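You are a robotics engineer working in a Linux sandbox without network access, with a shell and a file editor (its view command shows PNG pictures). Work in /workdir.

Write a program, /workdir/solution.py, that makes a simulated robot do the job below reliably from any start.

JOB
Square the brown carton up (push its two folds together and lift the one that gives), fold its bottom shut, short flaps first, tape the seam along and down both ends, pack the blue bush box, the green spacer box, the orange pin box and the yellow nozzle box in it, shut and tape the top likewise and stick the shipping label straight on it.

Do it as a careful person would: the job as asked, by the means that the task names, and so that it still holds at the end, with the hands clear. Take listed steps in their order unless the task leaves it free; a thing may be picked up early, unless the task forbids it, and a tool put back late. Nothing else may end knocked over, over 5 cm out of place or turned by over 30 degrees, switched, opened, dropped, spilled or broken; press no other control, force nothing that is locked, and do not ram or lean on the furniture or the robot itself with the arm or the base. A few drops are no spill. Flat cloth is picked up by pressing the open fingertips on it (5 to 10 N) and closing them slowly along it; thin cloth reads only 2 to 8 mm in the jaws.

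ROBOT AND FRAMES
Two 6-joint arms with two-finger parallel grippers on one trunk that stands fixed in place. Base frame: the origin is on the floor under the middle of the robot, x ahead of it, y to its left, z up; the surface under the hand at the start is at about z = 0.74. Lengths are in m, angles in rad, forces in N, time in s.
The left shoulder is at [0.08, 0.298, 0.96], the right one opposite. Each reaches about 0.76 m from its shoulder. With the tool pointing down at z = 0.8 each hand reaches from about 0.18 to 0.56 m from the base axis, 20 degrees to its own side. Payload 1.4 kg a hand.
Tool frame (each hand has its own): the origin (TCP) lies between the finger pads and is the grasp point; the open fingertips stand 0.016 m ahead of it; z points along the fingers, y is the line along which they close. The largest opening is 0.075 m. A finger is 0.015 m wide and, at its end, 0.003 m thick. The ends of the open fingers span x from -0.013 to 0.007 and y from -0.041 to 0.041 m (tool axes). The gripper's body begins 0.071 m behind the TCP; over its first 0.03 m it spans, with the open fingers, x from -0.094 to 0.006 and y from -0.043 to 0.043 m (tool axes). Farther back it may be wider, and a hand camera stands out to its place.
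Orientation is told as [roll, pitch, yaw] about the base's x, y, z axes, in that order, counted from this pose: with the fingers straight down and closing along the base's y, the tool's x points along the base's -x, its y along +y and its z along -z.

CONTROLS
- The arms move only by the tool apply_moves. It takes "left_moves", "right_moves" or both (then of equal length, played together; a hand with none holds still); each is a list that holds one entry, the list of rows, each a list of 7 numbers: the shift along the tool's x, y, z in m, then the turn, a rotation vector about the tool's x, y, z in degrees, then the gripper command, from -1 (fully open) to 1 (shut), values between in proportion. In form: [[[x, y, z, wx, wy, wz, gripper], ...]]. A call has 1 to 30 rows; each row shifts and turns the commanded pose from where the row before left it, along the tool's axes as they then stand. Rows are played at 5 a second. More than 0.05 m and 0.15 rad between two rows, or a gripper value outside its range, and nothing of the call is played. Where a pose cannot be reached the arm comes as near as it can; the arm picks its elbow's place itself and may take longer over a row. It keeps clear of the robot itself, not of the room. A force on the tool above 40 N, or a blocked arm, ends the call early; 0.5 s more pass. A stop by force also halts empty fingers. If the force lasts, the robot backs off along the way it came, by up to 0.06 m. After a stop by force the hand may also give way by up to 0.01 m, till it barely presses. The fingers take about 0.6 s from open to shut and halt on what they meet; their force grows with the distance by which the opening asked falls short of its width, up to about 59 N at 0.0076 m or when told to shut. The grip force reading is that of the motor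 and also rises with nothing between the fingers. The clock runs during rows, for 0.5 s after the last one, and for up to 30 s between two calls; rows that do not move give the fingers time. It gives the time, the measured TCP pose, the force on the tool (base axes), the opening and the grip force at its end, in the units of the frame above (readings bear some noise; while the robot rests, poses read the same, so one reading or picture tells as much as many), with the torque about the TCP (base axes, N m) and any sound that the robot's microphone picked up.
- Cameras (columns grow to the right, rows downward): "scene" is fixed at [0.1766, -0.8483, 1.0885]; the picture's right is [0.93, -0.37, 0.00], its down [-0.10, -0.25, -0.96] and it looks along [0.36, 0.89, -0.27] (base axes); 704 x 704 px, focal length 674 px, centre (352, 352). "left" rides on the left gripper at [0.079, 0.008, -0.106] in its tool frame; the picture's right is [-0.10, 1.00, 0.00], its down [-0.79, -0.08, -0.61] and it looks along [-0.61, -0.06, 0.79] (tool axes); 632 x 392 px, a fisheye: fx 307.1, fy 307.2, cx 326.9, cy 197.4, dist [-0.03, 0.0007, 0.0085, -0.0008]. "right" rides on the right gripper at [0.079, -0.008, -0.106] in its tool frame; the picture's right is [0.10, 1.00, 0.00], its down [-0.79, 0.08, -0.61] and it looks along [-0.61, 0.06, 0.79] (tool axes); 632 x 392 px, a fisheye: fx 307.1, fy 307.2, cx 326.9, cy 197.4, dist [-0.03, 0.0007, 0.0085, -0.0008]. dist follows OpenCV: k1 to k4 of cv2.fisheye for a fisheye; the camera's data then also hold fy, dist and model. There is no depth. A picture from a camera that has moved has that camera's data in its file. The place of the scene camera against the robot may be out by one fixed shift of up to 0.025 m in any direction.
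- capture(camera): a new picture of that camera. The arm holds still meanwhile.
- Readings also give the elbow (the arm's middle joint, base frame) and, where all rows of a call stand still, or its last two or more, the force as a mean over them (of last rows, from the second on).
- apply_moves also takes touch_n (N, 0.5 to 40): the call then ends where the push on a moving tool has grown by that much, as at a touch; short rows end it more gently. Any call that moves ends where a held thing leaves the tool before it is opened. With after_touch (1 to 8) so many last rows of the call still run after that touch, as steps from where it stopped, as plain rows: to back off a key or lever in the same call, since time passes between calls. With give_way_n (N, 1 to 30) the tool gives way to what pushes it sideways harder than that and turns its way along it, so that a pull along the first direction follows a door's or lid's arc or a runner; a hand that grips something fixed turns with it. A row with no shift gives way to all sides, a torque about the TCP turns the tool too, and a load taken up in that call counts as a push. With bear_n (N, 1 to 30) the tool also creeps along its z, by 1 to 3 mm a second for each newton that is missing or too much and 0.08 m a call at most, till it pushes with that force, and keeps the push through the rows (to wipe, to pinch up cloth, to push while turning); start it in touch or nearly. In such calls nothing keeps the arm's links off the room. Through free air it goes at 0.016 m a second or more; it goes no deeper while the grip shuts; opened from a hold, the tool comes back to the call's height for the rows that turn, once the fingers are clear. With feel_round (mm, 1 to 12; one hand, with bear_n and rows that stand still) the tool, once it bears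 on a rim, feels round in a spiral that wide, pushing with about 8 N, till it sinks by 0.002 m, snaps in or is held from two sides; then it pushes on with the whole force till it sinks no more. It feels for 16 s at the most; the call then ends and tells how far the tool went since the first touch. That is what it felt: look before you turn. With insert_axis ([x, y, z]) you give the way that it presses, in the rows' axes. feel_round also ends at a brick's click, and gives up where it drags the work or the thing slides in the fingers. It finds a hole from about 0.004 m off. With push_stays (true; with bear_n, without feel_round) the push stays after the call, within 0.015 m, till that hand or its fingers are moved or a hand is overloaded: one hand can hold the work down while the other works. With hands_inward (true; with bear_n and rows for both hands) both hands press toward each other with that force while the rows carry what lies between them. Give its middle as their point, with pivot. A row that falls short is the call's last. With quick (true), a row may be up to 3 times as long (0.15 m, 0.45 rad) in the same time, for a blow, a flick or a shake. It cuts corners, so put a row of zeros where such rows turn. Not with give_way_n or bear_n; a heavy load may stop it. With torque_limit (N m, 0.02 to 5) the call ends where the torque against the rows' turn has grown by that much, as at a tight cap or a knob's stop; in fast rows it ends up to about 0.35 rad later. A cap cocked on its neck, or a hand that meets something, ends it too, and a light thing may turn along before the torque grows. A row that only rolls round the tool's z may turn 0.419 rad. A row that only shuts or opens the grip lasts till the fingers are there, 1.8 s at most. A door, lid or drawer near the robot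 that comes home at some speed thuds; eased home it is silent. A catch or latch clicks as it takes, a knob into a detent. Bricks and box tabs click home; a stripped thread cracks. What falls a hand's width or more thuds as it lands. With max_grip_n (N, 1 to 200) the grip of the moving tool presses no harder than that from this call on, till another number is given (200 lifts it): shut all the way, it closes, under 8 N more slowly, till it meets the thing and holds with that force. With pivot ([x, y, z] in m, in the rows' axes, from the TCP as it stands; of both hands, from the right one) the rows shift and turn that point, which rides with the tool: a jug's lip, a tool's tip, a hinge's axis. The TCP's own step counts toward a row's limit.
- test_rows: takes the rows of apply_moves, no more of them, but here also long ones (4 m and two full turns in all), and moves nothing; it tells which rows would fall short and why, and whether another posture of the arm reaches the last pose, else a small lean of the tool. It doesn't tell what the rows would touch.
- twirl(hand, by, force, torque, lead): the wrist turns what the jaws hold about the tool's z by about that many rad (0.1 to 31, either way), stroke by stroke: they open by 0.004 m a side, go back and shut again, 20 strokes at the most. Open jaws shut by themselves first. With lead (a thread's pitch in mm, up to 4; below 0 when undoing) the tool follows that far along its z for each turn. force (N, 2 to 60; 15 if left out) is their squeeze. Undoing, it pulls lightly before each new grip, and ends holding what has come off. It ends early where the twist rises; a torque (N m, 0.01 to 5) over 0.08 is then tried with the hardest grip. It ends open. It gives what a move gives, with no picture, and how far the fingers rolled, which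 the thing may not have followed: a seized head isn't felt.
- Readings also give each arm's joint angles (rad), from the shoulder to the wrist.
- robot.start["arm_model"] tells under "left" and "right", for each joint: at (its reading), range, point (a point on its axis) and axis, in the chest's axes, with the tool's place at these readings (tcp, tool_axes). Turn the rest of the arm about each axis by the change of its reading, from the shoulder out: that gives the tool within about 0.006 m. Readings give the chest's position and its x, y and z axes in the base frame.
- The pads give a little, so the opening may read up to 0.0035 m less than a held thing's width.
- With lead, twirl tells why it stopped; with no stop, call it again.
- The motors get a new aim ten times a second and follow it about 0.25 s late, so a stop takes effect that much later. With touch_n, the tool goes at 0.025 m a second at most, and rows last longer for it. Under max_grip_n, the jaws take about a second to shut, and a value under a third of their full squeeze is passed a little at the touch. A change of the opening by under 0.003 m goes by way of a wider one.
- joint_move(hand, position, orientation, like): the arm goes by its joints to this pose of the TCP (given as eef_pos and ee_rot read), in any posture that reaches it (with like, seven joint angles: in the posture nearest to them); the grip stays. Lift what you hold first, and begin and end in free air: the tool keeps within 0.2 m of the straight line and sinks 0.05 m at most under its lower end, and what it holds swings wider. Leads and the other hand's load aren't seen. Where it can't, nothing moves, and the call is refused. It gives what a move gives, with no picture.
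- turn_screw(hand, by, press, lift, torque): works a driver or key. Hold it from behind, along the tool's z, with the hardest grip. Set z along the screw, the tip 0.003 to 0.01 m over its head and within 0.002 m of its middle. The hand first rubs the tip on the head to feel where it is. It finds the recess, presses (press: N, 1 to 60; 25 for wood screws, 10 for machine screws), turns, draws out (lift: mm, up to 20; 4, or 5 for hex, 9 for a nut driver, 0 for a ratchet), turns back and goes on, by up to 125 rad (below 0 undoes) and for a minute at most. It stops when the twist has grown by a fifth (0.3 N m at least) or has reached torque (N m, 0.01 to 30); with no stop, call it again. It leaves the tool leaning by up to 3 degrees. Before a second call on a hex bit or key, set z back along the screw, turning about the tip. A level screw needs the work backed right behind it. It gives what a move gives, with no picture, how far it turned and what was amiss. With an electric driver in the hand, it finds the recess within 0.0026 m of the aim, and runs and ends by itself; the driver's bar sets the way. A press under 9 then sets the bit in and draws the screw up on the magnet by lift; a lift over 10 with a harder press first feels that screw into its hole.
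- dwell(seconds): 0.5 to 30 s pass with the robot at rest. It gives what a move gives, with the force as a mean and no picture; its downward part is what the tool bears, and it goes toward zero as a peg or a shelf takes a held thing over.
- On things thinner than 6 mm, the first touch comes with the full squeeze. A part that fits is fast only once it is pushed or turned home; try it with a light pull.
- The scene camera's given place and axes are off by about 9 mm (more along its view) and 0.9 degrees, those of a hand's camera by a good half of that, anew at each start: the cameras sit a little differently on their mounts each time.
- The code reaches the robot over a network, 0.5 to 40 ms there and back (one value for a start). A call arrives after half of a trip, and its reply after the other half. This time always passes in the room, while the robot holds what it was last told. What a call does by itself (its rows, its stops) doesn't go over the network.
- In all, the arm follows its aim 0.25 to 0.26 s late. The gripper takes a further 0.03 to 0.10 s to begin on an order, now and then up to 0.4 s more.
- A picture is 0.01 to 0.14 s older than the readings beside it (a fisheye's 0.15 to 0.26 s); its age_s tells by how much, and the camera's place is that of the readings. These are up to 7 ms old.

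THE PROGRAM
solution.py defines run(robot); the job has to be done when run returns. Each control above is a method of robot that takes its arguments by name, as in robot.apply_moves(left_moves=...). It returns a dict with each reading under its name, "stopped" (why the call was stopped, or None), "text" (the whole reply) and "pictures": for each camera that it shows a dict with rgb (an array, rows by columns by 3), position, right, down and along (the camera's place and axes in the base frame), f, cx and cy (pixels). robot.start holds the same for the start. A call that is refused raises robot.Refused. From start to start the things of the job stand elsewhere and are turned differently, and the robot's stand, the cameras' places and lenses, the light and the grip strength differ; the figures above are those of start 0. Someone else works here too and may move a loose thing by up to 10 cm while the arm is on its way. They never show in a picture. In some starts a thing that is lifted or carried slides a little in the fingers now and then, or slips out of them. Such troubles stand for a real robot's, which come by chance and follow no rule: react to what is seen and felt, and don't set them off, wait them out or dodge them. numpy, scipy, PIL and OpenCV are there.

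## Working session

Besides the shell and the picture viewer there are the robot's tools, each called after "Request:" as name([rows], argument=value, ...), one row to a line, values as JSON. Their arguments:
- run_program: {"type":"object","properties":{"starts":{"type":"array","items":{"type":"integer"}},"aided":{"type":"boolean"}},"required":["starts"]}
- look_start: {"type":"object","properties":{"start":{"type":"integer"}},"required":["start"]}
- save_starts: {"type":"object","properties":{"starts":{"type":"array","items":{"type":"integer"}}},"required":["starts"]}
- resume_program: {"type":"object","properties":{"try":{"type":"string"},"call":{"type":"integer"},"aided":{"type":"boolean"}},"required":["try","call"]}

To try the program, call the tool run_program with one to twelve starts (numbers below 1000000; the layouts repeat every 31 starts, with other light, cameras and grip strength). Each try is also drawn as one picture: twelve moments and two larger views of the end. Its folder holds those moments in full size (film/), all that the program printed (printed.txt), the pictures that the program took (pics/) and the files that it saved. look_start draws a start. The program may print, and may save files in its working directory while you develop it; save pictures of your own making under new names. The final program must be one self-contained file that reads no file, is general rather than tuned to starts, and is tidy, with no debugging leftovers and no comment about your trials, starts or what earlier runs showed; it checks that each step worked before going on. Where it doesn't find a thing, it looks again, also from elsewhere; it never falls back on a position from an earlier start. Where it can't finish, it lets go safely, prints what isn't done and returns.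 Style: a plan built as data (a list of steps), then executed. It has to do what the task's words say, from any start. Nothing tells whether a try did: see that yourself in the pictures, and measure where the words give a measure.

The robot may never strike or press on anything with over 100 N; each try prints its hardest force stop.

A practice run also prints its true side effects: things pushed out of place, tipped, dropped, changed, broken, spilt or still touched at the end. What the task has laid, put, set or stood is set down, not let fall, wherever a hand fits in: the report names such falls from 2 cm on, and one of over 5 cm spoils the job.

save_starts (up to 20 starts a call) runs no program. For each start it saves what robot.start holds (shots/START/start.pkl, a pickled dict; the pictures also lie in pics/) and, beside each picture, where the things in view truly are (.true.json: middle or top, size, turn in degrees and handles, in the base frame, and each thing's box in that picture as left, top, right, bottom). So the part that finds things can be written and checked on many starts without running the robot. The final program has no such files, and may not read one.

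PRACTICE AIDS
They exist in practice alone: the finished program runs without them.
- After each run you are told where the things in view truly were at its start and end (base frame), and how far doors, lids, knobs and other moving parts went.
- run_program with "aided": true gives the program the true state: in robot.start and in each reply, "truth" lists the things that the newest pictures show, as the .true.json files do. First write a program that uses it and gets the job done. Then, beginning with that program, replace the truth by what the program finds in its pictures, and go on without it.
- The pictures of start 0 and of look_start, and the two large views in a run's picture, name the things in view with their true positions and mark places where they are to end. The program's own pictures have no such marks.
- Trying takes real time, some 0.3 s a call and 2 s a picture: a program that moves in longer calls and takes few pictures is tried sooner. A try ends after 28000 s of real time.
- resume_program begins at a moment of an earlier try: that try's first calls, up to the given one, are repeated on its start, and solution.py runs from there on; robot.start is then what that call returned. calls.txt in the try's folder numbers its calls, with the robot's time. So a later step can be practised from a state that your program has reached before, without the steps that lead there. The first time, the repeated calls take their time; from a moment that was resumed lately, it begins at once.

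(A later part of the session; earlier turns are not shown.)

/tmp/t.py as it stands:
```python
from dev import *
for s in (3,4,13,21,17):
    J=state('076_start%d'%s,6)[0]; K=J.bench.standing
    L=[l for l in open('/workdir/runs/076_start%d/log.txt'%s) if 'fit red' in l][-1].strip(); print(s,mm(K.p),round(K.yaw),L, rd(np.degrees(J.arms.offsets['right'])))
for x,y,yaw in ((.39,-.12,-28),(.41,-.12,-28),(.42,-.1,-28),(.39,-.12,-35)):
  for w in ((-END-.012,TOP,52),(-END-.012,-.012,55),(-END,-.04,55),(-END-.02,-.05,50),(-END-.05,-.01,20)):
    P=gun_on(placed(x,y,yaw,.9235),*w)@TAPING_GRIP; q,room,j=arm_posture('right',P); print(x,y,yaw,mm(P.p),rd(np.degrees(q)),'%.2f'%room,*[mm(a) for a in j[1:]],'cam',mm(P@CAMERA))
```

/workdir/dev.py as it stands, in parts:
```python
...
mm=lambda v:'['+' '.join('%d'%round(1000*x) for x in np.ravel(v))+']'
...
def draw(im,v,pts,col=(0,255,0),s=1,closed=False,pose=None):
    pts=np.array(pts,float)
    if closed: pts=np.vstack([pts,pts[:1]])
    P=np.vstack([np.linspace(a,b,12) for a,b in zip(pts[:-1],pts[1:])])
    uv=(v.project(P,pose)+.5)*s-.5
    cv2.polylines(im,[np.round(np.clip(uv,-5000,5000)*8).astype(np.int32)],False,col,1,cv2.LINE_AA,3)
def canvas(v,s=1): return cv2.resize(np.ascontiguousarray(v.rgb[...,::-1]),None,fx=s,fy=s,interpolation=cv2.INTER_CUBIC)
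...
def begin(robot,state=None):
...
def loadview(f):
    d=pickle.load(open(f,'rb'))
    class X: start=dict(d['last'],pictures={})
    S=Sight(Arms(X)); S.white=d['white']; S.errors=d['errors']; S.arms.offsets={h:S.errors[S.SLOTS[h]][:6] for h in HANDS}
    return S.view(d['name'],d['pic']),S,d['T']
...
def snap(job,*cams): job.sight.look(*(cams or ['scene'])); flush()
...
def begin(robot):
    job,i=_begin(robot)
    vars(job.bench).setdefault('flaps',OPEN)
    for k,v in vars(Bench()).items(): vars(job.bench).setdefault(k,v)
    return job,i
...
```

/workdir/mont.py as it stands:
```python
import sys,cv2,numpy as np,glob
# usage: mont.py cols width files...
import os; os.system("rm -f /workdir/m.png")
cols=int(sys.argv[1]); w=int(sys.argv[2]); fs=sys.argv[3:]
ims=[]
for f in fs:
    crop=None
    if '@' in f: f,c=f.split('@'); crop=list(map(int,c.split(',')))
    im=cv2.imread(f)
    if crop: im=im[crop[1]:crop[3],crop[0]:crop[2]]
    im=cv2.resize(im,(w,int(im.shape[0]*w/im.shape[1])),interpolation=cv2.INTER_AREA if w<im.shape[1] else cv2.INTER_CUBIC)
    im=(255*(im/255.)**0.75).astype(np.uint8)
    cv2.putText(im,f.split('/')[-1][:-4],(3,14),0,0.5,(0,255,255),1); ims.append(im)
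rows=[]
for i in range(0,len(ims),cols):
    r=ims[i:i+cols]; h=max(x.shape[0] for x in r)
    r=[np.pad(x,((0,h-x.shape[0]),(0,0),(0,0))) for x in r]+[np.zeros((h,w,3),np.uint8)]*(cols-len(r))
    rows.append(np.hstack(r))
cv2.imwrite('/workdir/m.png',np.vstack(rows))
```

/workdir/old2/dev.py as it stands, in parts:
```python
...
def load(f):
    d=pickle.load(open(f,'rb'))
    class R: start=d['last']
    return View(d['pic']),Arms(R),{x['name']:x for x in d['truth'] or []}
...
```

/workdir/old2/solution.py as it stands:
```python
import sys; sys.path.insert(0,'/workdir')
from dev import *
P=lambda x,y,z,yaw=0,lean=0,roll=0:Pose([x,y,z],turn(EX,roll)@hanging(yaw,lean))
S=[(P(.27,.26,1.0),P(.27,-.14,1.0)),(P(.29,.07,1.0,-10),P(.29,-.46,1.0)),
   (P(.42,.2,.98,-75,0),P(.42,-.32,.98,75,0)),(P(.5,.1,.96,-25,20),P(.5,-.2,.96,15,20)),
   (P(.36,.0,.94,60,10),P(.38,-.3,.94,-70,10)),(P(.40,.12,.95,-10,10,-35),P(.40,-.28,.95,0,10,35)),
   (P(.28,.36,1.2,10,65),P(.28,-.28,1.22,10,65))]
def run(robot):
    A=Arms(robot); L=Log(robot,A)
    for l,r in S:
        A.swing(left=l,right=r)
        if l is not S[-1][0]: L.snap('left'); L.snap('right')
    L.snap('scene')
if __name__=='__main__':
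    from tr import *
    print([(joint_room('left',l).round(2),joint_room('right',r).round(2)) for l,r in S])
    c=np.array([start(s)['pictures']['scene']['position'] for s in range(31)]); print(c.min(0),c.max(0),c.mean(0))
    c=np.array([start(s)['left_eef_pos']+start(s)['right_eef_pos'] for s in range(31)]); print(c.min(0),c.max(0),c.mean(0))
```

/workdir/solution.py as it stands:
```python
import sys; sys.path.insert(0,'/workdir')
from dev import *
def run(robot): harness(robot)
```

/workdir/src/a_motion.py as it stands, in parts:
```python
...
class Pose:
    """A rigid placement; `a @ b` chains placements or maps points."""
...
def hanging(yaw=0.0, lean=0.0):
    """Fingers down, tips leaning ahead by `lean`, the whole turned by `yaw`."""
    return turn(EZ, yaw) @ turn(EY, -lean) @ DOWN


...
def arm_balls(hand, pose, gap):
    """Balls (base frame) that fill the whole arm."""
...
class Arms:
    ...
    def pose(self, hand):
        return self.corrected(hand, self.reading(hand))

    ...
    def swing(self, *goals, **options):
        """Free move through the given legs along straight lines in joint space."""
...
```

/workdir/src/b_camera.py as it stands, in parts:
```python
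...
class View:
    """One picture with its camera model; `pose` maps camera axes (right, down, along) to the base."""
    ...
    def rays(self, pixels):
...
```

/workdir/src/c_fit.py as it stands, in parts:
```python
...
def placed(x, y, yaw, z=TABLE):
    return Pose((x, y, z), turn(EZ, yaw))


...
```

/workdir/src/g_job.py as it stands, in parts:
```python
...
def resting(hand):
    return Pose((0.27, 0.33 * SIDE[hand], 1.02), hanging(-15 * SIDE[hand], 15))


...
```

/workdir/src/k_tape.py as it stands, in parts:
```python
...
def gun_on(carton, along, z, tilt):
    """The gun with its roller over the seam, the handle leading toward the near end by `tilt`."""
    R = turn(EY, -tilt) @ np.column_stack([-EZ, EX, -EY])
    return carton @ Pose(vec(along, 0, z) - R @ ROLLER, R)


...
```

View /workdir/m.png

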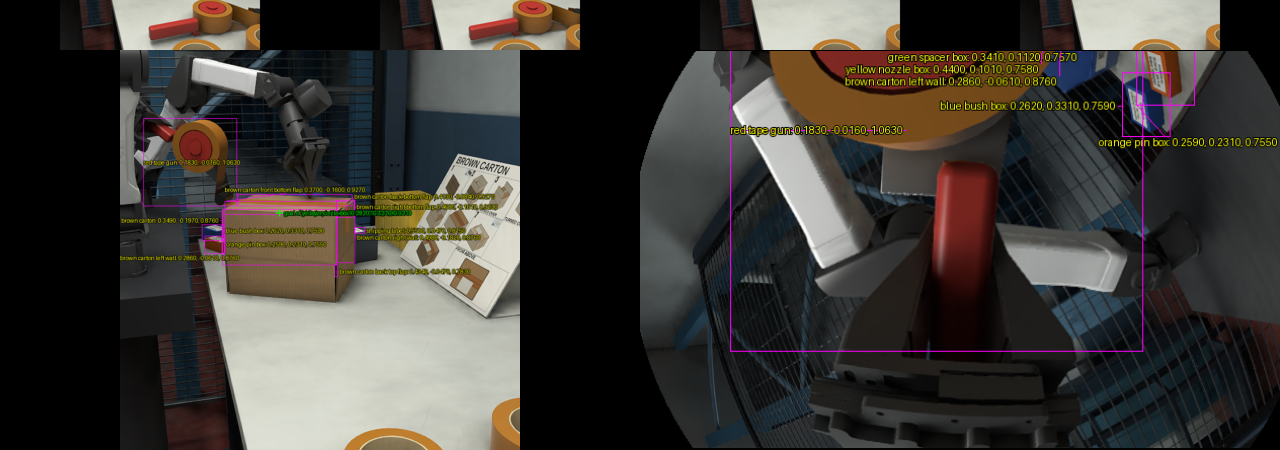

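```bash
cd /workdir && cp /tmp/t.py t.py; python3 t.py;  python3 mont.py 2 600 runs/076_start17/film/11*.png@140,0,380,260 runs/076_start17/pics/$(ls runs/076_start17/pics | grep left.png | tail -1)
```

```text
3 [421 -101 924] -31 fit red [-2 0] [-0.163] a0.57 n138 [1 -2 2 -3 -1 -4]
4 [393 -124 924] -27 fit red [-1 0] [0.377] a0.52 n112 [0 -1 1 -2 0 0]
13 [390 -112 924] -28 fit red [0 0] [0.709] a0.54 n133 [1 0 0 0 1 -3]
21 [403 -125 924] -30 fit red [-1 0] [1.032] a0.53 n99 [1 -2 2 -4 0 -1]
17 [393 -127 924] -28 fit red [-1 0] [0.535] a0.63 n178 [0 0 0 0 1 0]
0.39 -0.12 -28 [146 19 1089] [101 -27 139 -8 140 -42] 0.63 [79 -396 1196] [30 -151 1160] [16 -81 1141] cam [122 -108 1058]
0.39 -0.12 -28 [139 22 1050] [103 -22 146 -20 143 -45] 0.51 [78 -377 1205] [24 -146 1118] [7 -76 1099] cam [117 -105 1022]
0.39 -0.12 -28 [150 17 1022] [101 -21 152 -28 141 -45] 0.40 [74 -371 1207] [32 -153 1089] [18 -82 1071] cam [127 -110 994]
0.39 -0.12 -28 [143 20 1024] [102 -21 150 -24 140 -39] 0.43 [75 -374 1206] [30 -151 1098] [15 -81 1079] cam [119 -106 993]
0.39 -0.12 -28 [198 -9 1108] [76 -38 133 10 109 -16] 0.74 [26 -438 1168] [85 -197 1207] [103 -127 1188] cam [156 -125 1062]
0.41 -0.12 -28 [166 19 1089] [96 -27 139 -9 135 -44] 0.62 [71 -401 1194] [44 -153 1158] [36 -81 1141] cam [142 -108 1058]
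0.41 -0.12 -28 [159 22 1050] [98 -23 147 -21 138 -46] 0.49 [72 -382 1203] [38 -148 1116] [27 -76 1099] cam [137 -105 1022]
0.41 -0.12 -28 [170 17 1022] [96 -21 153 -30 136 -47] 0.38 [68 -375 1206] [45 -154 1087] [38 -82 1071] cam [147 -110 994]
0.41 -0.12 -28 [163 20 1024] [96 -22 151 -25 135 -41] 0.42 [69 -379 1205] [43 -152 1097] [35 -81 1079] cam [139 -106 993]
0.41 -0.12 -28 [218 -9 1108] [70 -37 132 9 103 -17] 0.74 [13 -429 1172] [98 -195 1207] [123 -127 1188] cam [176 -125 1062]
0.42 -0.1 -28 [176 39 1089] [93 -22 137 -12 133 -44] 0.66 [65 -381 1204] [50 -133 1157] [46 -61 1141] cam [152 -88 1058]
0.42 -0.1 -28 [169 42 1050] [95 -18 144 -24 135 -47] 0.54 [66 -361 1211] [44 -128 1115] [37 -56 1099] cam [147 -85 1022]
0.42 -0.1 -28 [180 37 1022] [93 -16 150 -33 133 -48] 0.44 [63 -352 1214] [52 -134 1086] [48 -62 1071] cam [157 -90 994]
0.42 -0.1 -28 [173 40 1024] [94 -17 148 -28 132 -42] 0.47 [63 -356 1213] [50 -133 1096] [45 -61 1079] cam [149 -86 993]
0.42 -0.1 -28 [228 11 1108] [69 -31 130 5 102 -18] 0.78 [19 -409 1186] [107 -174 1207] [133 -107 1188] cam [186 -105 1062]
0.39 -0.12 -35 [165 48 1089] [98 -16 132 -10 144 -40] 0.60 [67 -351 1214] [33 -107 1161] [24 -36 1141] cam [126 -75 1058]
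0.39 -0.12 -35 [158 52 1050] [99 -11 138 -22 146 -43] 0.56 [65 -329 1219] [27 -101 1119] [15 -30 1099] cam [121 -72 1022]
0.39 -0.12 -35 [168 45 1022] [98 -9 144 -30 144 -44] 0.54 [63 -322 1221] [35 -108 1090] [25 -37 1071] cam [131 -79 994]
0.39 -0.12 -35 [162 49 1024] [98 -10 142 -26 143 -38] 0.57 [64 -325 1220] [33 -106 1100] [23 -35 1079] cam [122 -73 993]
0.39 -0.12 -35 [213 13 1108] [78 -30 129 6 117 -13] 0.80 [37 -408 1190] [89 -162 1209] [104 -92 1188] cam [157 -97 1062][ WARN:0@0.011] global loadsave.cpp:275 findDecoder imread_('runs/076_start17/film/11*.png'): can't open/read file: check file path/integrity
Traceback (most recent call last):
  File "/workdir/mont.py", line 10, in <module>
    if crop: im=im[crop[1]:crop[3],crop[0]:crop[2]]
                ~~^^^^^^^^^^^^^^^^^^^^^^^^^^^^^^^^^
TypeError: 'NoneType' object is not subscriptable
```

View /workdir/m.png

```text
The path /workdir/m.png does not exist. Please provide a valid path.
```

```bash
cd /workdir && cat > t.py <<'E'
import json,glob,numpy as np
r=[]
for f in glob.glob('runs/076_start17/pics/*t.json')+glob.glob('runs/076_start13/pics/*t.json'):
    d=json.load(open(f))
    if 'along' not in d: continue
    v=np.array([0,0,1.15])-d['position']; r.append((v@d['along']/np.linalg.norm(v),f,np.round(d['position'],2)))
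for x in sorted(r,key=lambda x:-x[0])[:40:8]: print(x)
import os; os.system('python3 mont.py 3 520 '+' '.join(x[1][:-4]+'png' for x in sorted(r,key=lambda x:-x[0])[:40:8])+' runs/076_start17/film/11_420s.png@100,0,340,200')
E
python3 t.py
```

```text
(np.float64(0.7039307923626256), 'runs/076_start13/pics/364_right.json', array([ 0.43, -0.28,  0.95]))
(np.float64(0.45637378590068123), 'runs/076_start13/pics/085_left.json', array([0.42, 0.16, 1.  ]))
(np.float64(0.3803953440159904), 'runs/076_start13/pics/103_right.json', array([ 0.27, -0.42,  1.11]))
(np.float64(0.07507759537788368), 'runs/076_start17/pics/158_right.json', array([ 0.38, -0.27,  1.1 ]))
(np.float64(0.022362535576411616), 'runs/076_start13/pics/153_right.json', array([ 0.41, -0.28,  1.09]))
```

View /workdir/m.png

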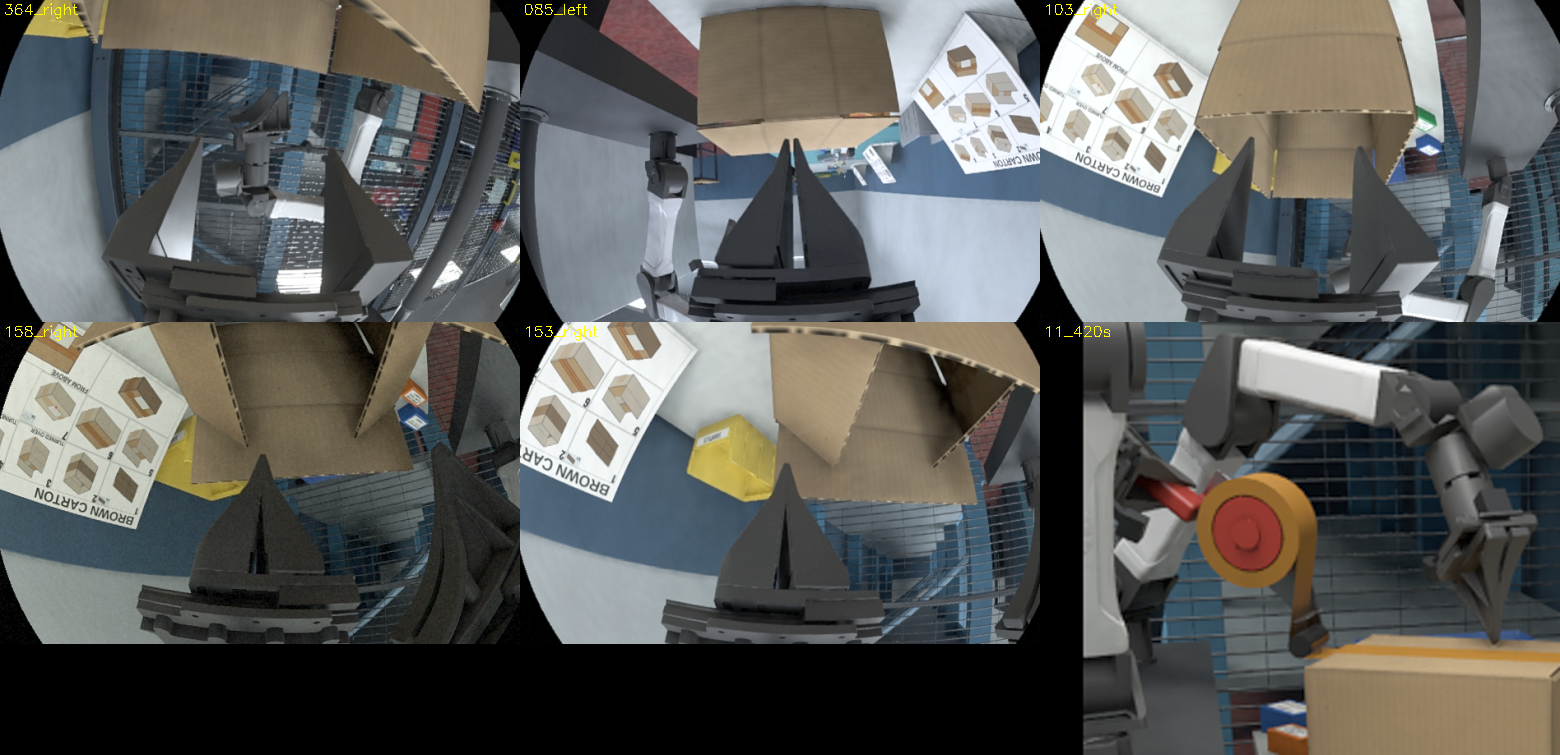

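```bash
cd /workdir && cat src/b_*.py | sed -n 1,102p; cat > t.py <<'E'
from dev import *
import json
ims=[]
for f,c in (('364_right',(500,60,632,392)),('085_left',(0,60,132,392))):
    im=cv2.imread('runs/076_start13/pics/%s.png'%f); im=(255*(im/255.)**.6).astype(np.uint8)
    im=cv2.resize(im[c[1]:c[3],c[0]:c[2]],None,fx=3,fy=3,interpolation=cv2.INTER_CUBIC); ims.append(im)
cv2.imwrite('m.png',np.hstack(ims))
E
python3 t.py
```

```text
# Sector of hue (degrees) and range of saturation, both after white balance.
COLOURS = {"card": (23, 45, 0.17, 1), "tape": (24, 40, 0.56, 1), "orange": (12, 27, 0.45, 1),
           "yellow": (42, 62, 0.4, 1), "green": (115, 160, 0.3, 1), "blue": (208, 236, 0.33, 1),
           "red": (-14, 9, 0.4, 1)}


def white_of(rgb):
    """The colour of the brightest neutral surfaces."""
    pixels = rgb.reshape(-1, 3)[::3].astype(float)
    low, high = pixels.min(1), pixels.max(1)
    neutral = (high < 250) & (low > 0.75 * high)
    return np.median(pixels[neutral & (low >= np.percentile(low[neutral], 90))], axis=0)


class View:
    """One picture with its camera model; `pose` maps camera axes (right, down, along) to the base."""

    def __init__(self, picture, white=None):
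        self.rgb = np.asarray(picture["rgb"])
        axes = np.column_stack([picture["right"], picture["down"], picture["along"]])
        self.pose = Pose(picture["position"], Rotation.from_matrix(axes).as_matrix())
        self.focal = vec(picture["f"], picture.get("fy", picture["f"]))
        self.centre = vec(picture["cx"], picture["cy"]) - 0.5
        self.dist = picture.get("dist")
        self.white = white_of(self.rgb) if white is None else white
        self.image = cv2.GaussianBlur((self.rgb / self.white).astype(np.float32), (0, 0), 0.7)
        self.hue, self.saturation, self.value = cv2.split(cv2.cvtColor(self.image, cv2.COLOR_RGB2HSV))
        self.hidden = ~self.inside(np.indices(self.hue.shape)[::-1].transpose(1, 2, 0))

    def _bend(self, theta):
        return theta * (1 + sum(k * theta ** (2 * i + 2) for i, k in enumerate(self.dist)))

    def project(self, points, pose=None):
        c = (pose or self.pose).inv() @ points
        if self.dist is None:
            return c[..., :2] / np.maximum(c[..., 2:], 1e-3) * self.focal + self.centre
        r = np.linalg.norm(c[..., :2], axis=-1, keepdims=True) + 1e-12
        return c[..., :2] / r * self._bend(np.arctan2(r, c[..., 2:])) * self.focal + self.centre

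    def rays(self, pixels):
        m = (np.asarray(pixels, float) - self.centre) / self.focal
        r = np.linalg.norm(m, axis=-1, keepdims=True) + 1e-12
        theta = np.arctan(r)
        if self.dist is not None:
            theta = r.copy()
            for _ in range(6):
                theta += r - self._bend(theta)
        return np.concatenate([m / r * np.sin(theta), np.cos(theta)], -1) @ self.pose.R.T

    def on_level(self, pixels, z):
        d = self.rays(pixels)
        return self.pose.p + d * (z - self.pose.p[2]) / np.minimum(d[..., 2:], -1e-3)

    def inside(self, pixels, margin=2):
        h, w = self.rgb.shape[:2]
        ok = np.all((pixels >= margin) & (pixels <= vec(w - 1 - margin, h - 1 - margin)), -1)
        if self.dist is not None:
            ok &= np.linalg.norm(pixels - self.centre, axis=-1) < 1.03 * self.focal[0]
        return ok

    def mask(self, colour):
        if colour == "white":
            return (self.saturation < 0.17) & (self.value > 0.42)
        if colour == "dark":
            return (self.saturation < 0.35) & (self.value < 0.42)
        first, last, least, most = COLOURS[colour]
        return (((self.hue - first) % 360 < last - first) & (self.saturation > least)
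                & (self.saturation <= most) & (self.saturation * self.value > 0.045))

    def solid(self, colour):
        """The colour's mask with print, slits and specks closed."""
        return cv2.morphologyEx(self.mask(colour).astype(np.uint8), cv2.MORPH_CLOSE, np.ones((3, 3), np.uint8))

    def hide(self, balls):
        """Mark what the balls cover, and dark pixels next to it, as not to be seen."""
        cover = np.zeros(self.hue.shape, np.uint8)
        angles = np.linspace(0, 2 * np.pi, 12, endpoint=False)[:, None]
        for *centre, radius in balls:
            ray = vec(*centre) - self.pose.p
            if np.linalg.norm(ray) > 1.3 * radius and unit(ray) @ self.pose.R[:, 2] > 0.25:
                a = unit(np.cross(ray, self.pose.R[:, 0]))
                rim = centre + radius * (np.cos(angles) * a + np.sin(angles) * np.cross(unit(ray), a))
                cv2.fillPoly(cover, [np.round(self.project(rim)).astype(np.int32)], 1)
        near = cv2.dilate(cover, np.ones((41, 41), np.uint8)) > 0
        self.hidden |= (cover > 0) | (near & self.mask("dark") & ~self.mask("card"))

    def paint(self, polygons):
        """The pixels that the polygons cover."""
        cover = np.zeros(self.hue.shape, np.uint8)
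        for corners in polygons:
            rim = np.linspace(corners, np.roll(corners, -1, 0), 6, endpoint=False, axis=1).reshape(-1, 3)
            cv2.fillPoly(cover, [np.round(np.clip(self.project(rim), -3000, 3000) * 8).astype(np.int32)], 1, shift=3)
        return cover > 0


def sample(image, pixels, outside=0.0):
    grid = np.asarray(pixels, np.float32)
    flat = grid if grid.ndim == 3 else grid[None]
    found = cv2.remap(np.asarray(image, np.float32), flat, None, cv2.INTER_LINEAR, borderValue=outside)
    return found if grid.ndim == 3 else found[0]
```

View /workdir/m.png

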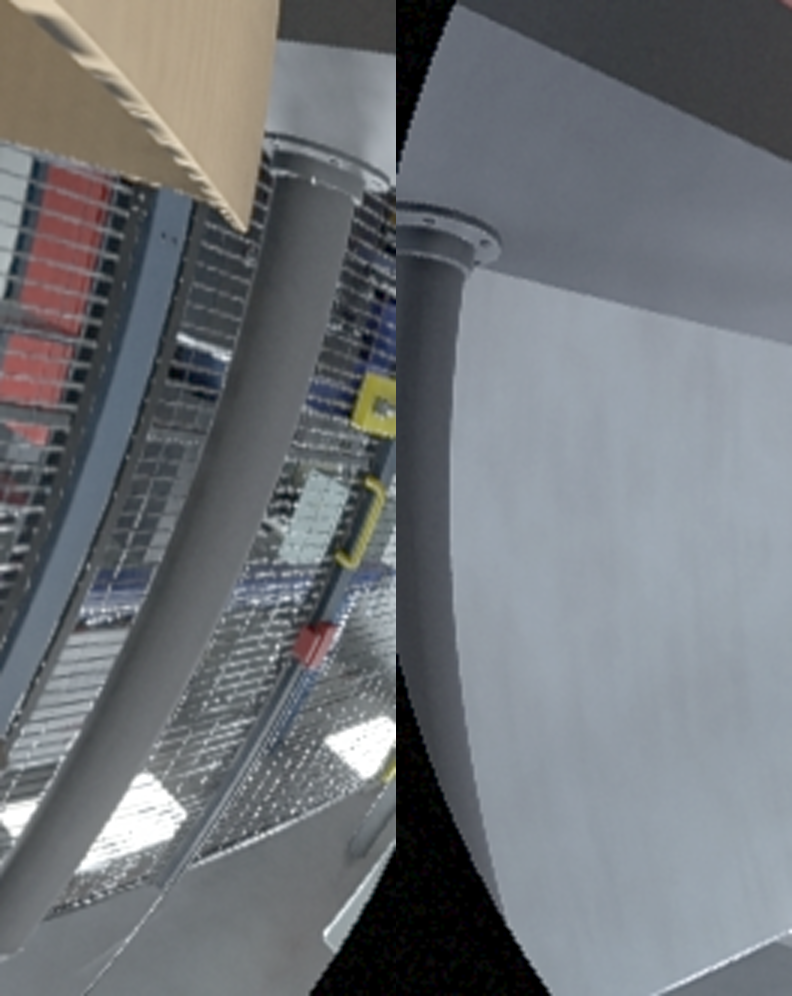

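```bash
cd /workdir && cat > t.py <<'E'
from dev import *
import json
for f,px in (('364_right',[(584,160),(611,160)]),('085_left',[(21,160)])):
    d=json.load(open('runs/076_start13/pics/%s.json'%f)); d['rgb']=cv2.imread('runs/076_start13/pics/%s.png'%f)[...,::-1]; v=View(d)
    for r in v.rays(px): print(v.pose.p-r*v.pose.p[1]/r[1],np.degrees(np.arctan2(r[1],r[0])))
for x,y,yaw,t in ((.39,-.12,-28,0),(.41,-.12,-28,0),(.42,-.1,-28,0),(.39,-.12,-28,8)):
  for g in (TAPING_GRIP,Pose((0.04, 0, -0.008), hanging(180, -5))):
    print(x,y,t,[mm(min(np.hypot(b[0]+.08,b[1])-b[3]-.025 for b in arm_balls('right',gun_on(placed(x,y,yaw,z),w[0],w[1],w[2]-t)@g,.022))) for z in (.9235,.8395) for w in ((-END-.012,TOP,52),(-END-.012,-.012,55),(-END,-.04,55))])
E
python3 t.py; grep -h "#26[56]" runs/076_start17/log.txt | cut -c150-; cat runs/076_start17/printed.txt | tail -3
```

```text
[0.014 0.    0.988] 145.9680737221066
[-0.076  0.     0.978] 150.96271821731307
[0.019 0.    0.905] -159.03379859379902
0.39 -0.12 0 ['[54]', '[44]', '[56]', '[54]', '[44]', '[56]']
0.39 -0.12 0 ['[80]', '[72]', '[83]', '[80]', '[72]', '[83]']
0.41 -0.12 0 ['[73]', '[62]', '[75]', '[73]', '[62]', '[75]']
0.41 -0.12 0 ['[100]', '[92]', '[103]', '[100]', '[92]', '[103]']
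0.42 -0.1 0 ['[75]', '[64]', '[77]', '[75]', '[64]', '[77]']
0.42 -0.1 0 ['[101]', '[91]', '[103]', '[101]', '[91]', '[103]']
0.39 -0.12 8 ['[85]', '[72]', '[86]', '[85]', '[72]', '[86]']
0.39 -0.12 8 ['[104]', '[94]', '[105]', '[104]', '[94]', '[105]']
he right forearm leant on something, up to 5 N
right hand out of reach, approached as far as the arm can: row 2 (row 2: the arm would meet the robot's body; short by 0.007 m and the right forearm leant on something, up to 7 N
0#21 1#53 2#78 3#95 4#116 5#210   NOTE #265 t419 lay_strip:150>roll_tape:126 the right forearm leant on something, up to 5 N
  NOTE #266 t420 lay_strip:150>roll_tape:126 right hand out of reach, approached as far as the arm can: row 2 (row 2: the arm would meet the robot's body; short by 0.007 m and the right forearm leant on something, up to 7 N
FAILED 6 #266 the tape gun was held up
```

```bash
cd /workdir && cat > solution.py <<'E'
import sys; sys.path.insert(0,'/workdir')
from dev import *
def run(robot):
    job,i=begin(robot); A=job.arms
    A.swing({'left':resting('left'),'right':resting('right')})
    A.swing({'left':Pose((.3,.12,1.0),hanging(-125,30))}); snap(job,'left')
E
```

```text
(no output)
```

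Request:
run_program(starts=[17,4,48,79])

```text
start 17: the program ran to its end; ended at 6 s after 3 calls; force stops 0; side effects: none; picture: runs/077_start17/film.png
truly, at the start (base frame, m): brown carton middle [0.448, -0.19, 0.742], turned -62.0 degrees; blue bush box middle [0.32, 0.007, 0.759], turned -47.0 degrees; brown carton inside top [0.409, -0.211, 0.828], turned -62.0 degrees; green spacer box middle [0.341, 0.112, 0.757], turned -100.0 degrees; orange pin box middle [0.432, 0.05, 0.755], turned -172.0 degrees; yellow nozzle box middle [0.633, -0.106, 0.758], turned 93.0 degrees; shipping label middle [0.55, 0.047, 0.815], turned -77.0 degrees; brown carton left bottom flap middle [0.352, -0.202, 0.749], turned to 0.0 degrees (shut 90.0, open 0.0); brown carton front bottom flap middle [0.365, -0.235, 0.742], turned to 0.0 degrees (shut 90.0, open 0.0); notes bin middle [0.47, 0.265, 0.802], turned -90.0 degrees; brown carton left wall middle [0.431, -0.159, 0.749], turned to 2.0 degrees (shut 90.0, open 0.0); brown carton back bottom flap middle [0.446, -0.384, 0.752], turned to 0.0 degrees (shut 90.0, open 0.0); brown carton right bottom flap middle [0.466, -0.414, 0.745], turned to -0.0 degrees (shut 90.0, open 0.0); brown carton back wall middle [0.528, -0.34, 0.752], turned to 178.0 degrees (shut 90.0, open 0.0); brown carton left top flap middle [0.511, -0.117, 0.749], turned to 0.0 degrees (shut 90.0, open 0.0); brown carton right wall middle [0.545, -0.371, 0.745], turned to 2.0 degrees (shut 90.0, open 0.0)
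truly, at the end (base frame, m): brown carton middle [0.448, -0.19, 0.742], turned -62.0 degrees; blue bush box middle [0.32, 0.007, 0.759], turned -47.0 degrees; brown carton inside top [0.409, -0.211, 0.828], turned -62.0 degrees; green spacer box middle [0.341, 0.112, 0.757], turned -100.0 degrees; orange pin box middle [0.432, 0.05, 0.755], turned -172.0 degrees; yellow nozzle box middle [0.633, -0.106, 0.758], turned 93.0 degrees; shipping label middle [0.55, 0.047, 0.815], turned -77.0 degrees; brown carton front bottom flap middle [0.365, -0.235, 0.742], turned to 0.0 degrees (shut 90.0, open 0.0); brown carton left bottom flap middle [0.352, -0.202, 0.749], turned to 0.0 degrees (shut 90.0, open 0.0); notes bin middle [0.47, 0.265, 0.802], turned -90.0 degrees; brown carton back bottom flap middle [0.446, -0.384, 0.752], turned to 0.0 degrees (shut 90.0, open 0.0); brown carton right bottom flap middle [0.466, -0.414, 0.745], turned to -0.0 degrees (shut 90.0, open 0.0); brown carton left wall middle [0.431, -0.159, 0.749], turned to 2.0 degrees (shut 90.0, open 0.0); label feeder middle [0.575, 0.053, 0.777], turned -77.0 degrees; brown carton back wall middle [0.528, -0.34, 0.752], turned to 178.0 degrees (shut 90.0, open 0.0); brown carton right wall middle [0.545, -0.371, 0.745], turned to 2.0 degrees (shut 90.0, open 0.0)
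truly, parts that move: brown carton left bottom flap turns from 90 (shut) to 0 (open) degrees: 0 at the start, 0 to 0 on the way, 0 at the end; brown carton front bottom flap turns from 90 (shut) to 0 (open) degrees: 0 at the start, 0 to 0 on the way, 0 at the end; brown carton left wall turns from 90 (shut) to 0 (open) degrees: 2 at the start, 2 to 2 on the way, 2 at the end; brown carton back bottom flap turns from 90 (shut) to 0 (open) degrees: 0 at the start, 0 to 0 on the way, 0 at the end; brown carton right bottom flap turns from 90 (shut) to 0 (open) degrees: -0 at the start, -0 to -0 on the way, -0 at the end; brown carton back wall turns from 90 (shut) to 0 (open) degrees: 178 at the start, 178 to 178 on the way, 178 at the end; brown carton left top flap turns from 90 (shut) to 0 (open) degrees: 0 at the start, 0 to 0 on the way, 0 at the end; brown carton right wall turns from 90 (shut) to 0 (open) degrees: 2 at the start, 2 to 2 on the way, 2 at the end

start 4: the program ran to its end; ended at 6 s after 3 calls; force stops 0; side effects: none; picture: runs/077_start4/film.png
truly, at the start (base frame, m): brown carton middle [0.457, -0.218, 0.742], turned -89.0 degrees; blue bush box middle [0.305, -0.02, 0.759], turned 168.0 degrees; brown carton inside top [0.413, -0.219, 0.828], turned -89.0 degrees; green spacer box middle [0.352, 0.167, 0.757], turned -174.0 degrees; orange pin box middle [0.481, 0.016, 0.755], turned 68.0 degrees; yellow nozzle box middle [0.494, 0.125, 0.758], turned 55.0 degrees; shipping label middle [0.612, 0.031, 0.815], turned -120.0 degrees; brown carton front bottom flap middle [0.363, -0.22, 0.742], turned to 0.0 degrees (shut 90.0, open 0.0); brown carton left bottom flap middle [0.367, -0.185, 0.749], turned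 to 0.0 degrees (shut 90.0, open 0.0); brown carton back bottom flap middle [0.367, -0.39, 0.752], turned to 0.0 degrees (shut 90.0, open 0.0); brown carton left wall middle [0.457, -0.183, 0.749], turned to 2.0 degrees (shut 90.0, open 0.0); brown carton back wall middle [0.46, -0.388, 0.752], turned to 178.0 degrees (shut 90.0, open 0.0); brown carton right bottom flap middle [0.371, -0.425, 0.745], turned to -0.0 degrees (shut 90.0, open 0.0); brown carton right wall middle [0.461, -0.424, 0.745], turned to 2.0 degrees (shut 90.0, open 0.0); brown carton front top flap middle [0.551, -0.217, 0.742], turned to 0.0 degrees (shut 90.0, open 0.0); brown carton left top flap middle [0.547, -0.182, 0.749], turned to 0.0 degrees (shut 90.0, open 0.0)
truly, at the end (base frame, m): brown carton middle [0.457, -0.218, 0.742], turned -89.0 degrees; blue bush box middle [0.305, -0.02, 0.759], turned 168.0 degrees; brown carton inside top [0.413, -0.219, 0.828], turned -89.0 degrees; green spacer box middle [0.352, 0.167, 0.757], turned -174.0 degrees; orange pin box middle [0.481, 0.016, 0.755], turned 68.0 degrees; yellow nozzle box middle [0.494, 0.125, 0.758], turned 55.0 degrees; shipping label middle [0.612, 0.031, 0.815], turned -120.0 degrees; brown carton back bottom flap middle [0.367, -0.39, 0.752], turned to 0.0 degrees (shut 90.0, open 0.0); brown carton right bottom flap middle [0.371, -0.425, 0.745], turned to -0.0 degrees (shut 90.0, open 0.0); brown carton front bottom flap middle [0.363, -0.22, 0.742], turned to 0.0 degrees (shut 90.0, open 0.0); brown carton left bottom flap middle [0.367, -0.185, 0.749], turned to 0.0 degrees (shut 90.0, open 0.0); brown carton back wall middle [0.46, -0.388, 0.752], turned to 178.0 degrees (shut 90.0, open 0.0); notes bin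 middle [0.52, 0.265, 0.802], turned -90.0 degrees; brown carton right wall middle [0.461, -0.424, 0.745], turned to 2.0 degrees (shut 90.0, open 0.0); brown carton left wall middle [0.457, -0.183, 0.749], turned to 2.0 degrees (shut 90.0, open 0.0); brown carton back top flap middle [0.554, -0.386, 0.752], turned to 0.0 degrees (shut 90.0, open 0.0)
truly, parts that move: brown carton front bottom flap turns from 90 (shut) to 0 (open) degrees: 0 at the start, 0 to 0 on the way, 0 at the end; brown carton left bottom flap turns from 90 (shut) to 0 (open) degrees: 0 at the start, 0 to 0 on the way, 0 at the end; brown carton back bottom flap turns from 90 (shut) to 0 (open) degrees: 0 at the start, 0 to 0 on the way, 0 at the end; brown carton left wall turns from 90 (shut) to 0 (open) degrees: 2 at the start, 2 to 2 on the way, 2 at the end; brown carton back wall turns from 90 (shut) to 0 (open) degrees: 178 at the start, 178 to 178 on the way, 178 at the end; brown carton right bottom flap turns from 90 (shut) to 0 (open) degrees: -0 at the start, -0 to -0 on the way, -0 at the end; brown carton right wall turns from 90 (shut) to 0 (open) degrees: 2 at the start, 2 to 2 on the way, 2 at the end; brown carton front top flap turns from 90 (shut) to 0 (open) degrees: 0 at the start, 0 to 0 on the way, 0 at the end

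start 48: the program ran to its end; ended at 6 s after 3 calls; force stops 0; side effects: none; picture: runs/077_start48/film.png
truly, at the start (base frame, m): brown carton middle [0.448, -0.19, 0.742], turned -62.0 degrees; blue bush box middle [0.32, 0.007, 0.759], turned -47.0 degrees; brown carton inside top [0.409, -0.211, 0.828], turned -62.0 degrees; green spacer box middle [0.341, 0.112, 0.757], turned -100.0 degrees; orange pin box middle [0.432, 0.05, 0.755], turned -172.0 degrees; yellow nozzle box middle [0.633, -0.106, 0.758], turned 93.0 degrees; shipping label middle [0.55, 0.047, 0.815], turned -77.0 degrees; brown carton left bottom flap middle [0.352, -0.202, 0.749], turned to 0.0 degrees (shut 90.0, open 0.0); brown carton front bottom flap middle [0.365, -0.235, 0.742], turned to 0.0 degrees (shut 90.0, open 0.0); brown carton left wall middle [0.431, -0.159, 0.749], turned to 2.0 degrees (shut 90.0, open 0.0); brown carton back bottom flap middle [0.446, -0.384, 0.752], turned to 0.0 degrees (shut 90.0, open 0.0); notes bin middle [0.47, 0.265, 0.802], turned -90.0 degrees; brown carton left top flap middle [0.511, -0.117, 0.749], turned to 0.0 degrees (shut 90.0, open 0.0); brown carton back wall middle [0.528, -0.34, 0.752], turned to 178.0 degrees (shut 90.0, open 0.0); brown carton right bottom flap middle [0.466, -0.414, 0.745], turned to -0.0 degrees (shut 90.0, open 0.0); brown carton front top flap middle [0.531, -0.146, 0.742], turned to 0.0 degrees (shut 90.0, open 0.0)
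truly, at the end (base frame, m): brown carton middle [0.448, -0.19, 0.742], turned -62.0 degrees; blue bush box middle [0.32, 0.007, 0.759], turned -47.0 degrees; brown carton inside top [0.409, -0.211, 0.828], turned -62.0 degrees; green spacer box middle [0.341, 0.112, 0.757], turned -100.0 degrees; orange pin box middle [0.432, 0.05, 0.755], turned -172.0 degrees; yellow nozzle box middle [0.633, -0.106, 0.758], turned 93.0 degrees; shipping label middle [0.55, 0.047, 0.815], turned -77.0 degrees; brown carton front bottom flap middle [0.365, -0.235, 0.742], turned to 0.0 degrees (shut 90.0, open 0.0); notes bin middle [0.47, 0.265, 0.802], turned -90.0 degrees; brown carton left bottom flap middle [0.352, -0.202, 0.749], turned to 0.0 degrees (shut 90.0, open 0.0); brown carton back bottom flap middle [0.446, -0.384, 0.752], turned to 0.0 degrees (shut 90.0, open 0.0); brown carton right bottom flap middle [0.466, -0.414, 0.745], turned to -0.0 degrees (shut 90.0, open 0.0); label feeder middle [0.575, 0.053, 0.777], turned -77.0 degrees; brown carton left wall middle [0.431, -0.159, 0.749], turned to 2.0 degrees (shut 90.0, open 0.0); brown carton back wall middle [0.528, -0.34, 0.752], turned to 178.0 degrees (shut 90.0, open 0.0); brown carton right wall middle [0.545, -0.371, 0.745], turned to 2.0 degrees (shut 90.0, open 0.0)
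truly, parts that move: brown carton left bottom flap turns from 90 (shut) to 0 (open) degrees: 0 at the start, 0 to 0 on the way, 0 at the end; brown carton front bottom flap turns from 90 (shut) to 0 (open) degrees: 0 at the start, 0 to 0 on the way, 0 at the end; brown carton left wall turns from 90 (shut) to 0 (open) degrees: 2 at the start, 2 to 2 on the way, 2 at the end; brown carton back bottom flap turns from 90 (shut) to 0 (open) degrees: 0 at the start, 0 to 0 on the way, 0 at the end; brown carton left top flap turns from 90 (shut) to 0 (open) degrees: 0 at the start, 0 to 0 on the way, 0 at the end; brown carton back wall turns from 90 (shut) to 0 (open) degrees: 178 at the start, 178 to 178 on the way, 178 at the end; brown carton right bottom flap turns from 90 (shut) to 0 (open) degrees: -0 at the start, -0 to -0 on the way, -0 at the end; brown carton front top flap turns from 90 (shut) to 0 (open) degrees: 0 at the start, 0 to 0 on the way, 0 at the end

start 79: the program ran to its end; ended at 7 s after 3 calls; force stops 0; side effects: none; picture: runs/077_start79/film.png
truly, at the start (base frame, m): brown carton middle [0.448, -0.19, 0.742], turned -62.0 degrees; blue bush box middle [0.32, 0.007, 0.759], turned -47.0 degrees; brown carton inside top [0.409, -0.211, 0.828], turned -62.0 degrees; green spacer box middle [0.341, 0.112, 0.757], turned -100.0 degrees; orange pin box middle [0.432, 0.05, 0.755], turned -172.0 degrees; yellow nozzle box middle [0.633, -0.106, 0.758], turned 93.0 degrees; shipping label middle [0.55, 0.047, 0.815], turned -77.0 degrees; brown carton left bottom flap middle [0.352, -0.202, 0.749], turned to 0.0 degrees (shut 90.0, open 0.0); brown carton front bottom flap middle [0.365, -0.235, 0.742],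 turned to 0.0 degrees (shut 90.0, open 0.0); brown carton left wall middle [0.431, -0.159, 0.749], turned to 2.0 degrees (shut 90.0, open 0.0); brown carton left top flap middle [0.511, -0.117, 0.749], turned to 0.0 degrees (shut 90.0, open 0.0); notes bin middle [0.47, 0.265, 0.802], turned -90.0 degrees; brown carton back bottom flap middle [0.446, -0.384, 0.752], turned to 0.0 degrees (shut 90.0, open 0.0); brown carton front top flap middle [0.531, -0.146, 0.742], turned to 0.0 degrees (shut 90.0, open 0.0); brown carton back wall middle [0.528, -0.34, 0.752], turned to 178.0 degrees (shut 90.0, open 0.0); brown carton right bottom flap middle [0.466, -0.414, 0.745], turned to -0.0 degrees (shut 90.0, open 0.0)
truly, at the end (base frame, m): brown carton middle [0.448, -0.19, 0.742], turned -62.0 degrees; blue bush box middle [0.32, 0.007, 0.759], turned -47.0 degrees; brown carton inside top [0.409, -0.211, 0.828], turned -62.0 degrees; green spacer box middle [0.341, 0.112, 0.757], turned -100.0 degrees; orange pin box middle [0.432, 0.05, 0.755], turned -172.0 degrees; yellow nozzle box middle [0.633, -0.106, 0.758], turned 93.0 degrees; shipping label middle [0.55, 0.047, 0.815], turned -77.0 degrees; brown carton front bottom flap middle [0.365, -0.235, 0.742], turned to 0.0 degrees (shut 90.0, open 0.0); brown carton left bottom flap middle [0.352, -0.202, 0.749], turned to 0.0 degrees (shut 90.0, open 0.0); notes bin middle [0.47, 0.265, 0.802], turned -90.0 degrees; brown carton back bottom flap middle [0.446, -0.384, 0.752], turned to 0.0 degrees (shut 90.0, open 0.0); brown carton right bottom flap middle [0.466, -0.414, 0.745], turned to -0.0 degrees (shut 90.0, open 0.0); brown carton left wall middle [0.431, -0.159, 0.749], turned to 2.0 degrees (shut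 90.0, open 0.0); label feeder middle [0.575, 0.053, 0.777], turned -77.0 degrees; brown carton back wall middle [0.528, -0.34, 0.752], turned to 178.0 degrees (shut 90.0, open 0.0); brown carton right wall middle [0.545, -0.371, 0.745], turned to 2.0 degrees (shut 90.0, open 0.0)
truly, parts that move: brown carton left bottom flap turns from 90 (shut) to 0 (open) degrees: 0 at the start, 0 to 0 on the way, 0 at the end; brown carton front bottom flap turns from 90 (shut) to 0 (open) degrees: 0 at the start, 0 to 0 on the way, 0 at the end; brown carton left wall turns from 90 (shut) to 0 (open) degrees: 2 at the start, 2 to 2 on the way, 2 at the end; brown carton left top flap turns from 90 (shut) to 0 (open) degrees: 0 at the start, 0 to 0 on the way, 0 at the end; brown carton back bottom flap turns from 90 (shut) to 0 (open) degrees: 0 at the start, 0 to 0 on the way, 0 at the end; brown carton front top flap turns from 90 (shut) to 0 (open) degrees: 0 at the start, 0 to 0 on the way, 0 at the end; brown carton back wall turns from 90 (shut) to 0 (open) degrees: 178 at the start, 178 to 178 on the way, 178 at the end; brown carton right bottom flap turns from 90 (shut) to 0 (open) degrees: -0 at the start, -0 to -0 on the way, -0 at the end
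```

```bash
cd /workdir && cat > t.py <<'E'
from dev import *
fs=[]
for d in sorted(glob.glob('runs/077*')):
    v,S,T=loadview(sorted(glob.glob(d+'/v0*.pkl'))[-1]); im=canvas(v)
    for z in (.87,1,1.1,1.2,1.3): draw(im,v,[(-.04+.025*cos(a),.025*sin(a),z) for a in range(0,360,30)],closed=True)
    fs.append('/tmp/'+d[9:]+'.png'); cv2.imwrite(fs[-1],im)
os.system('python3 mont.py 2 632 '+' '.join(fs))
E
python3 t.py
```

```text
(no output)
```

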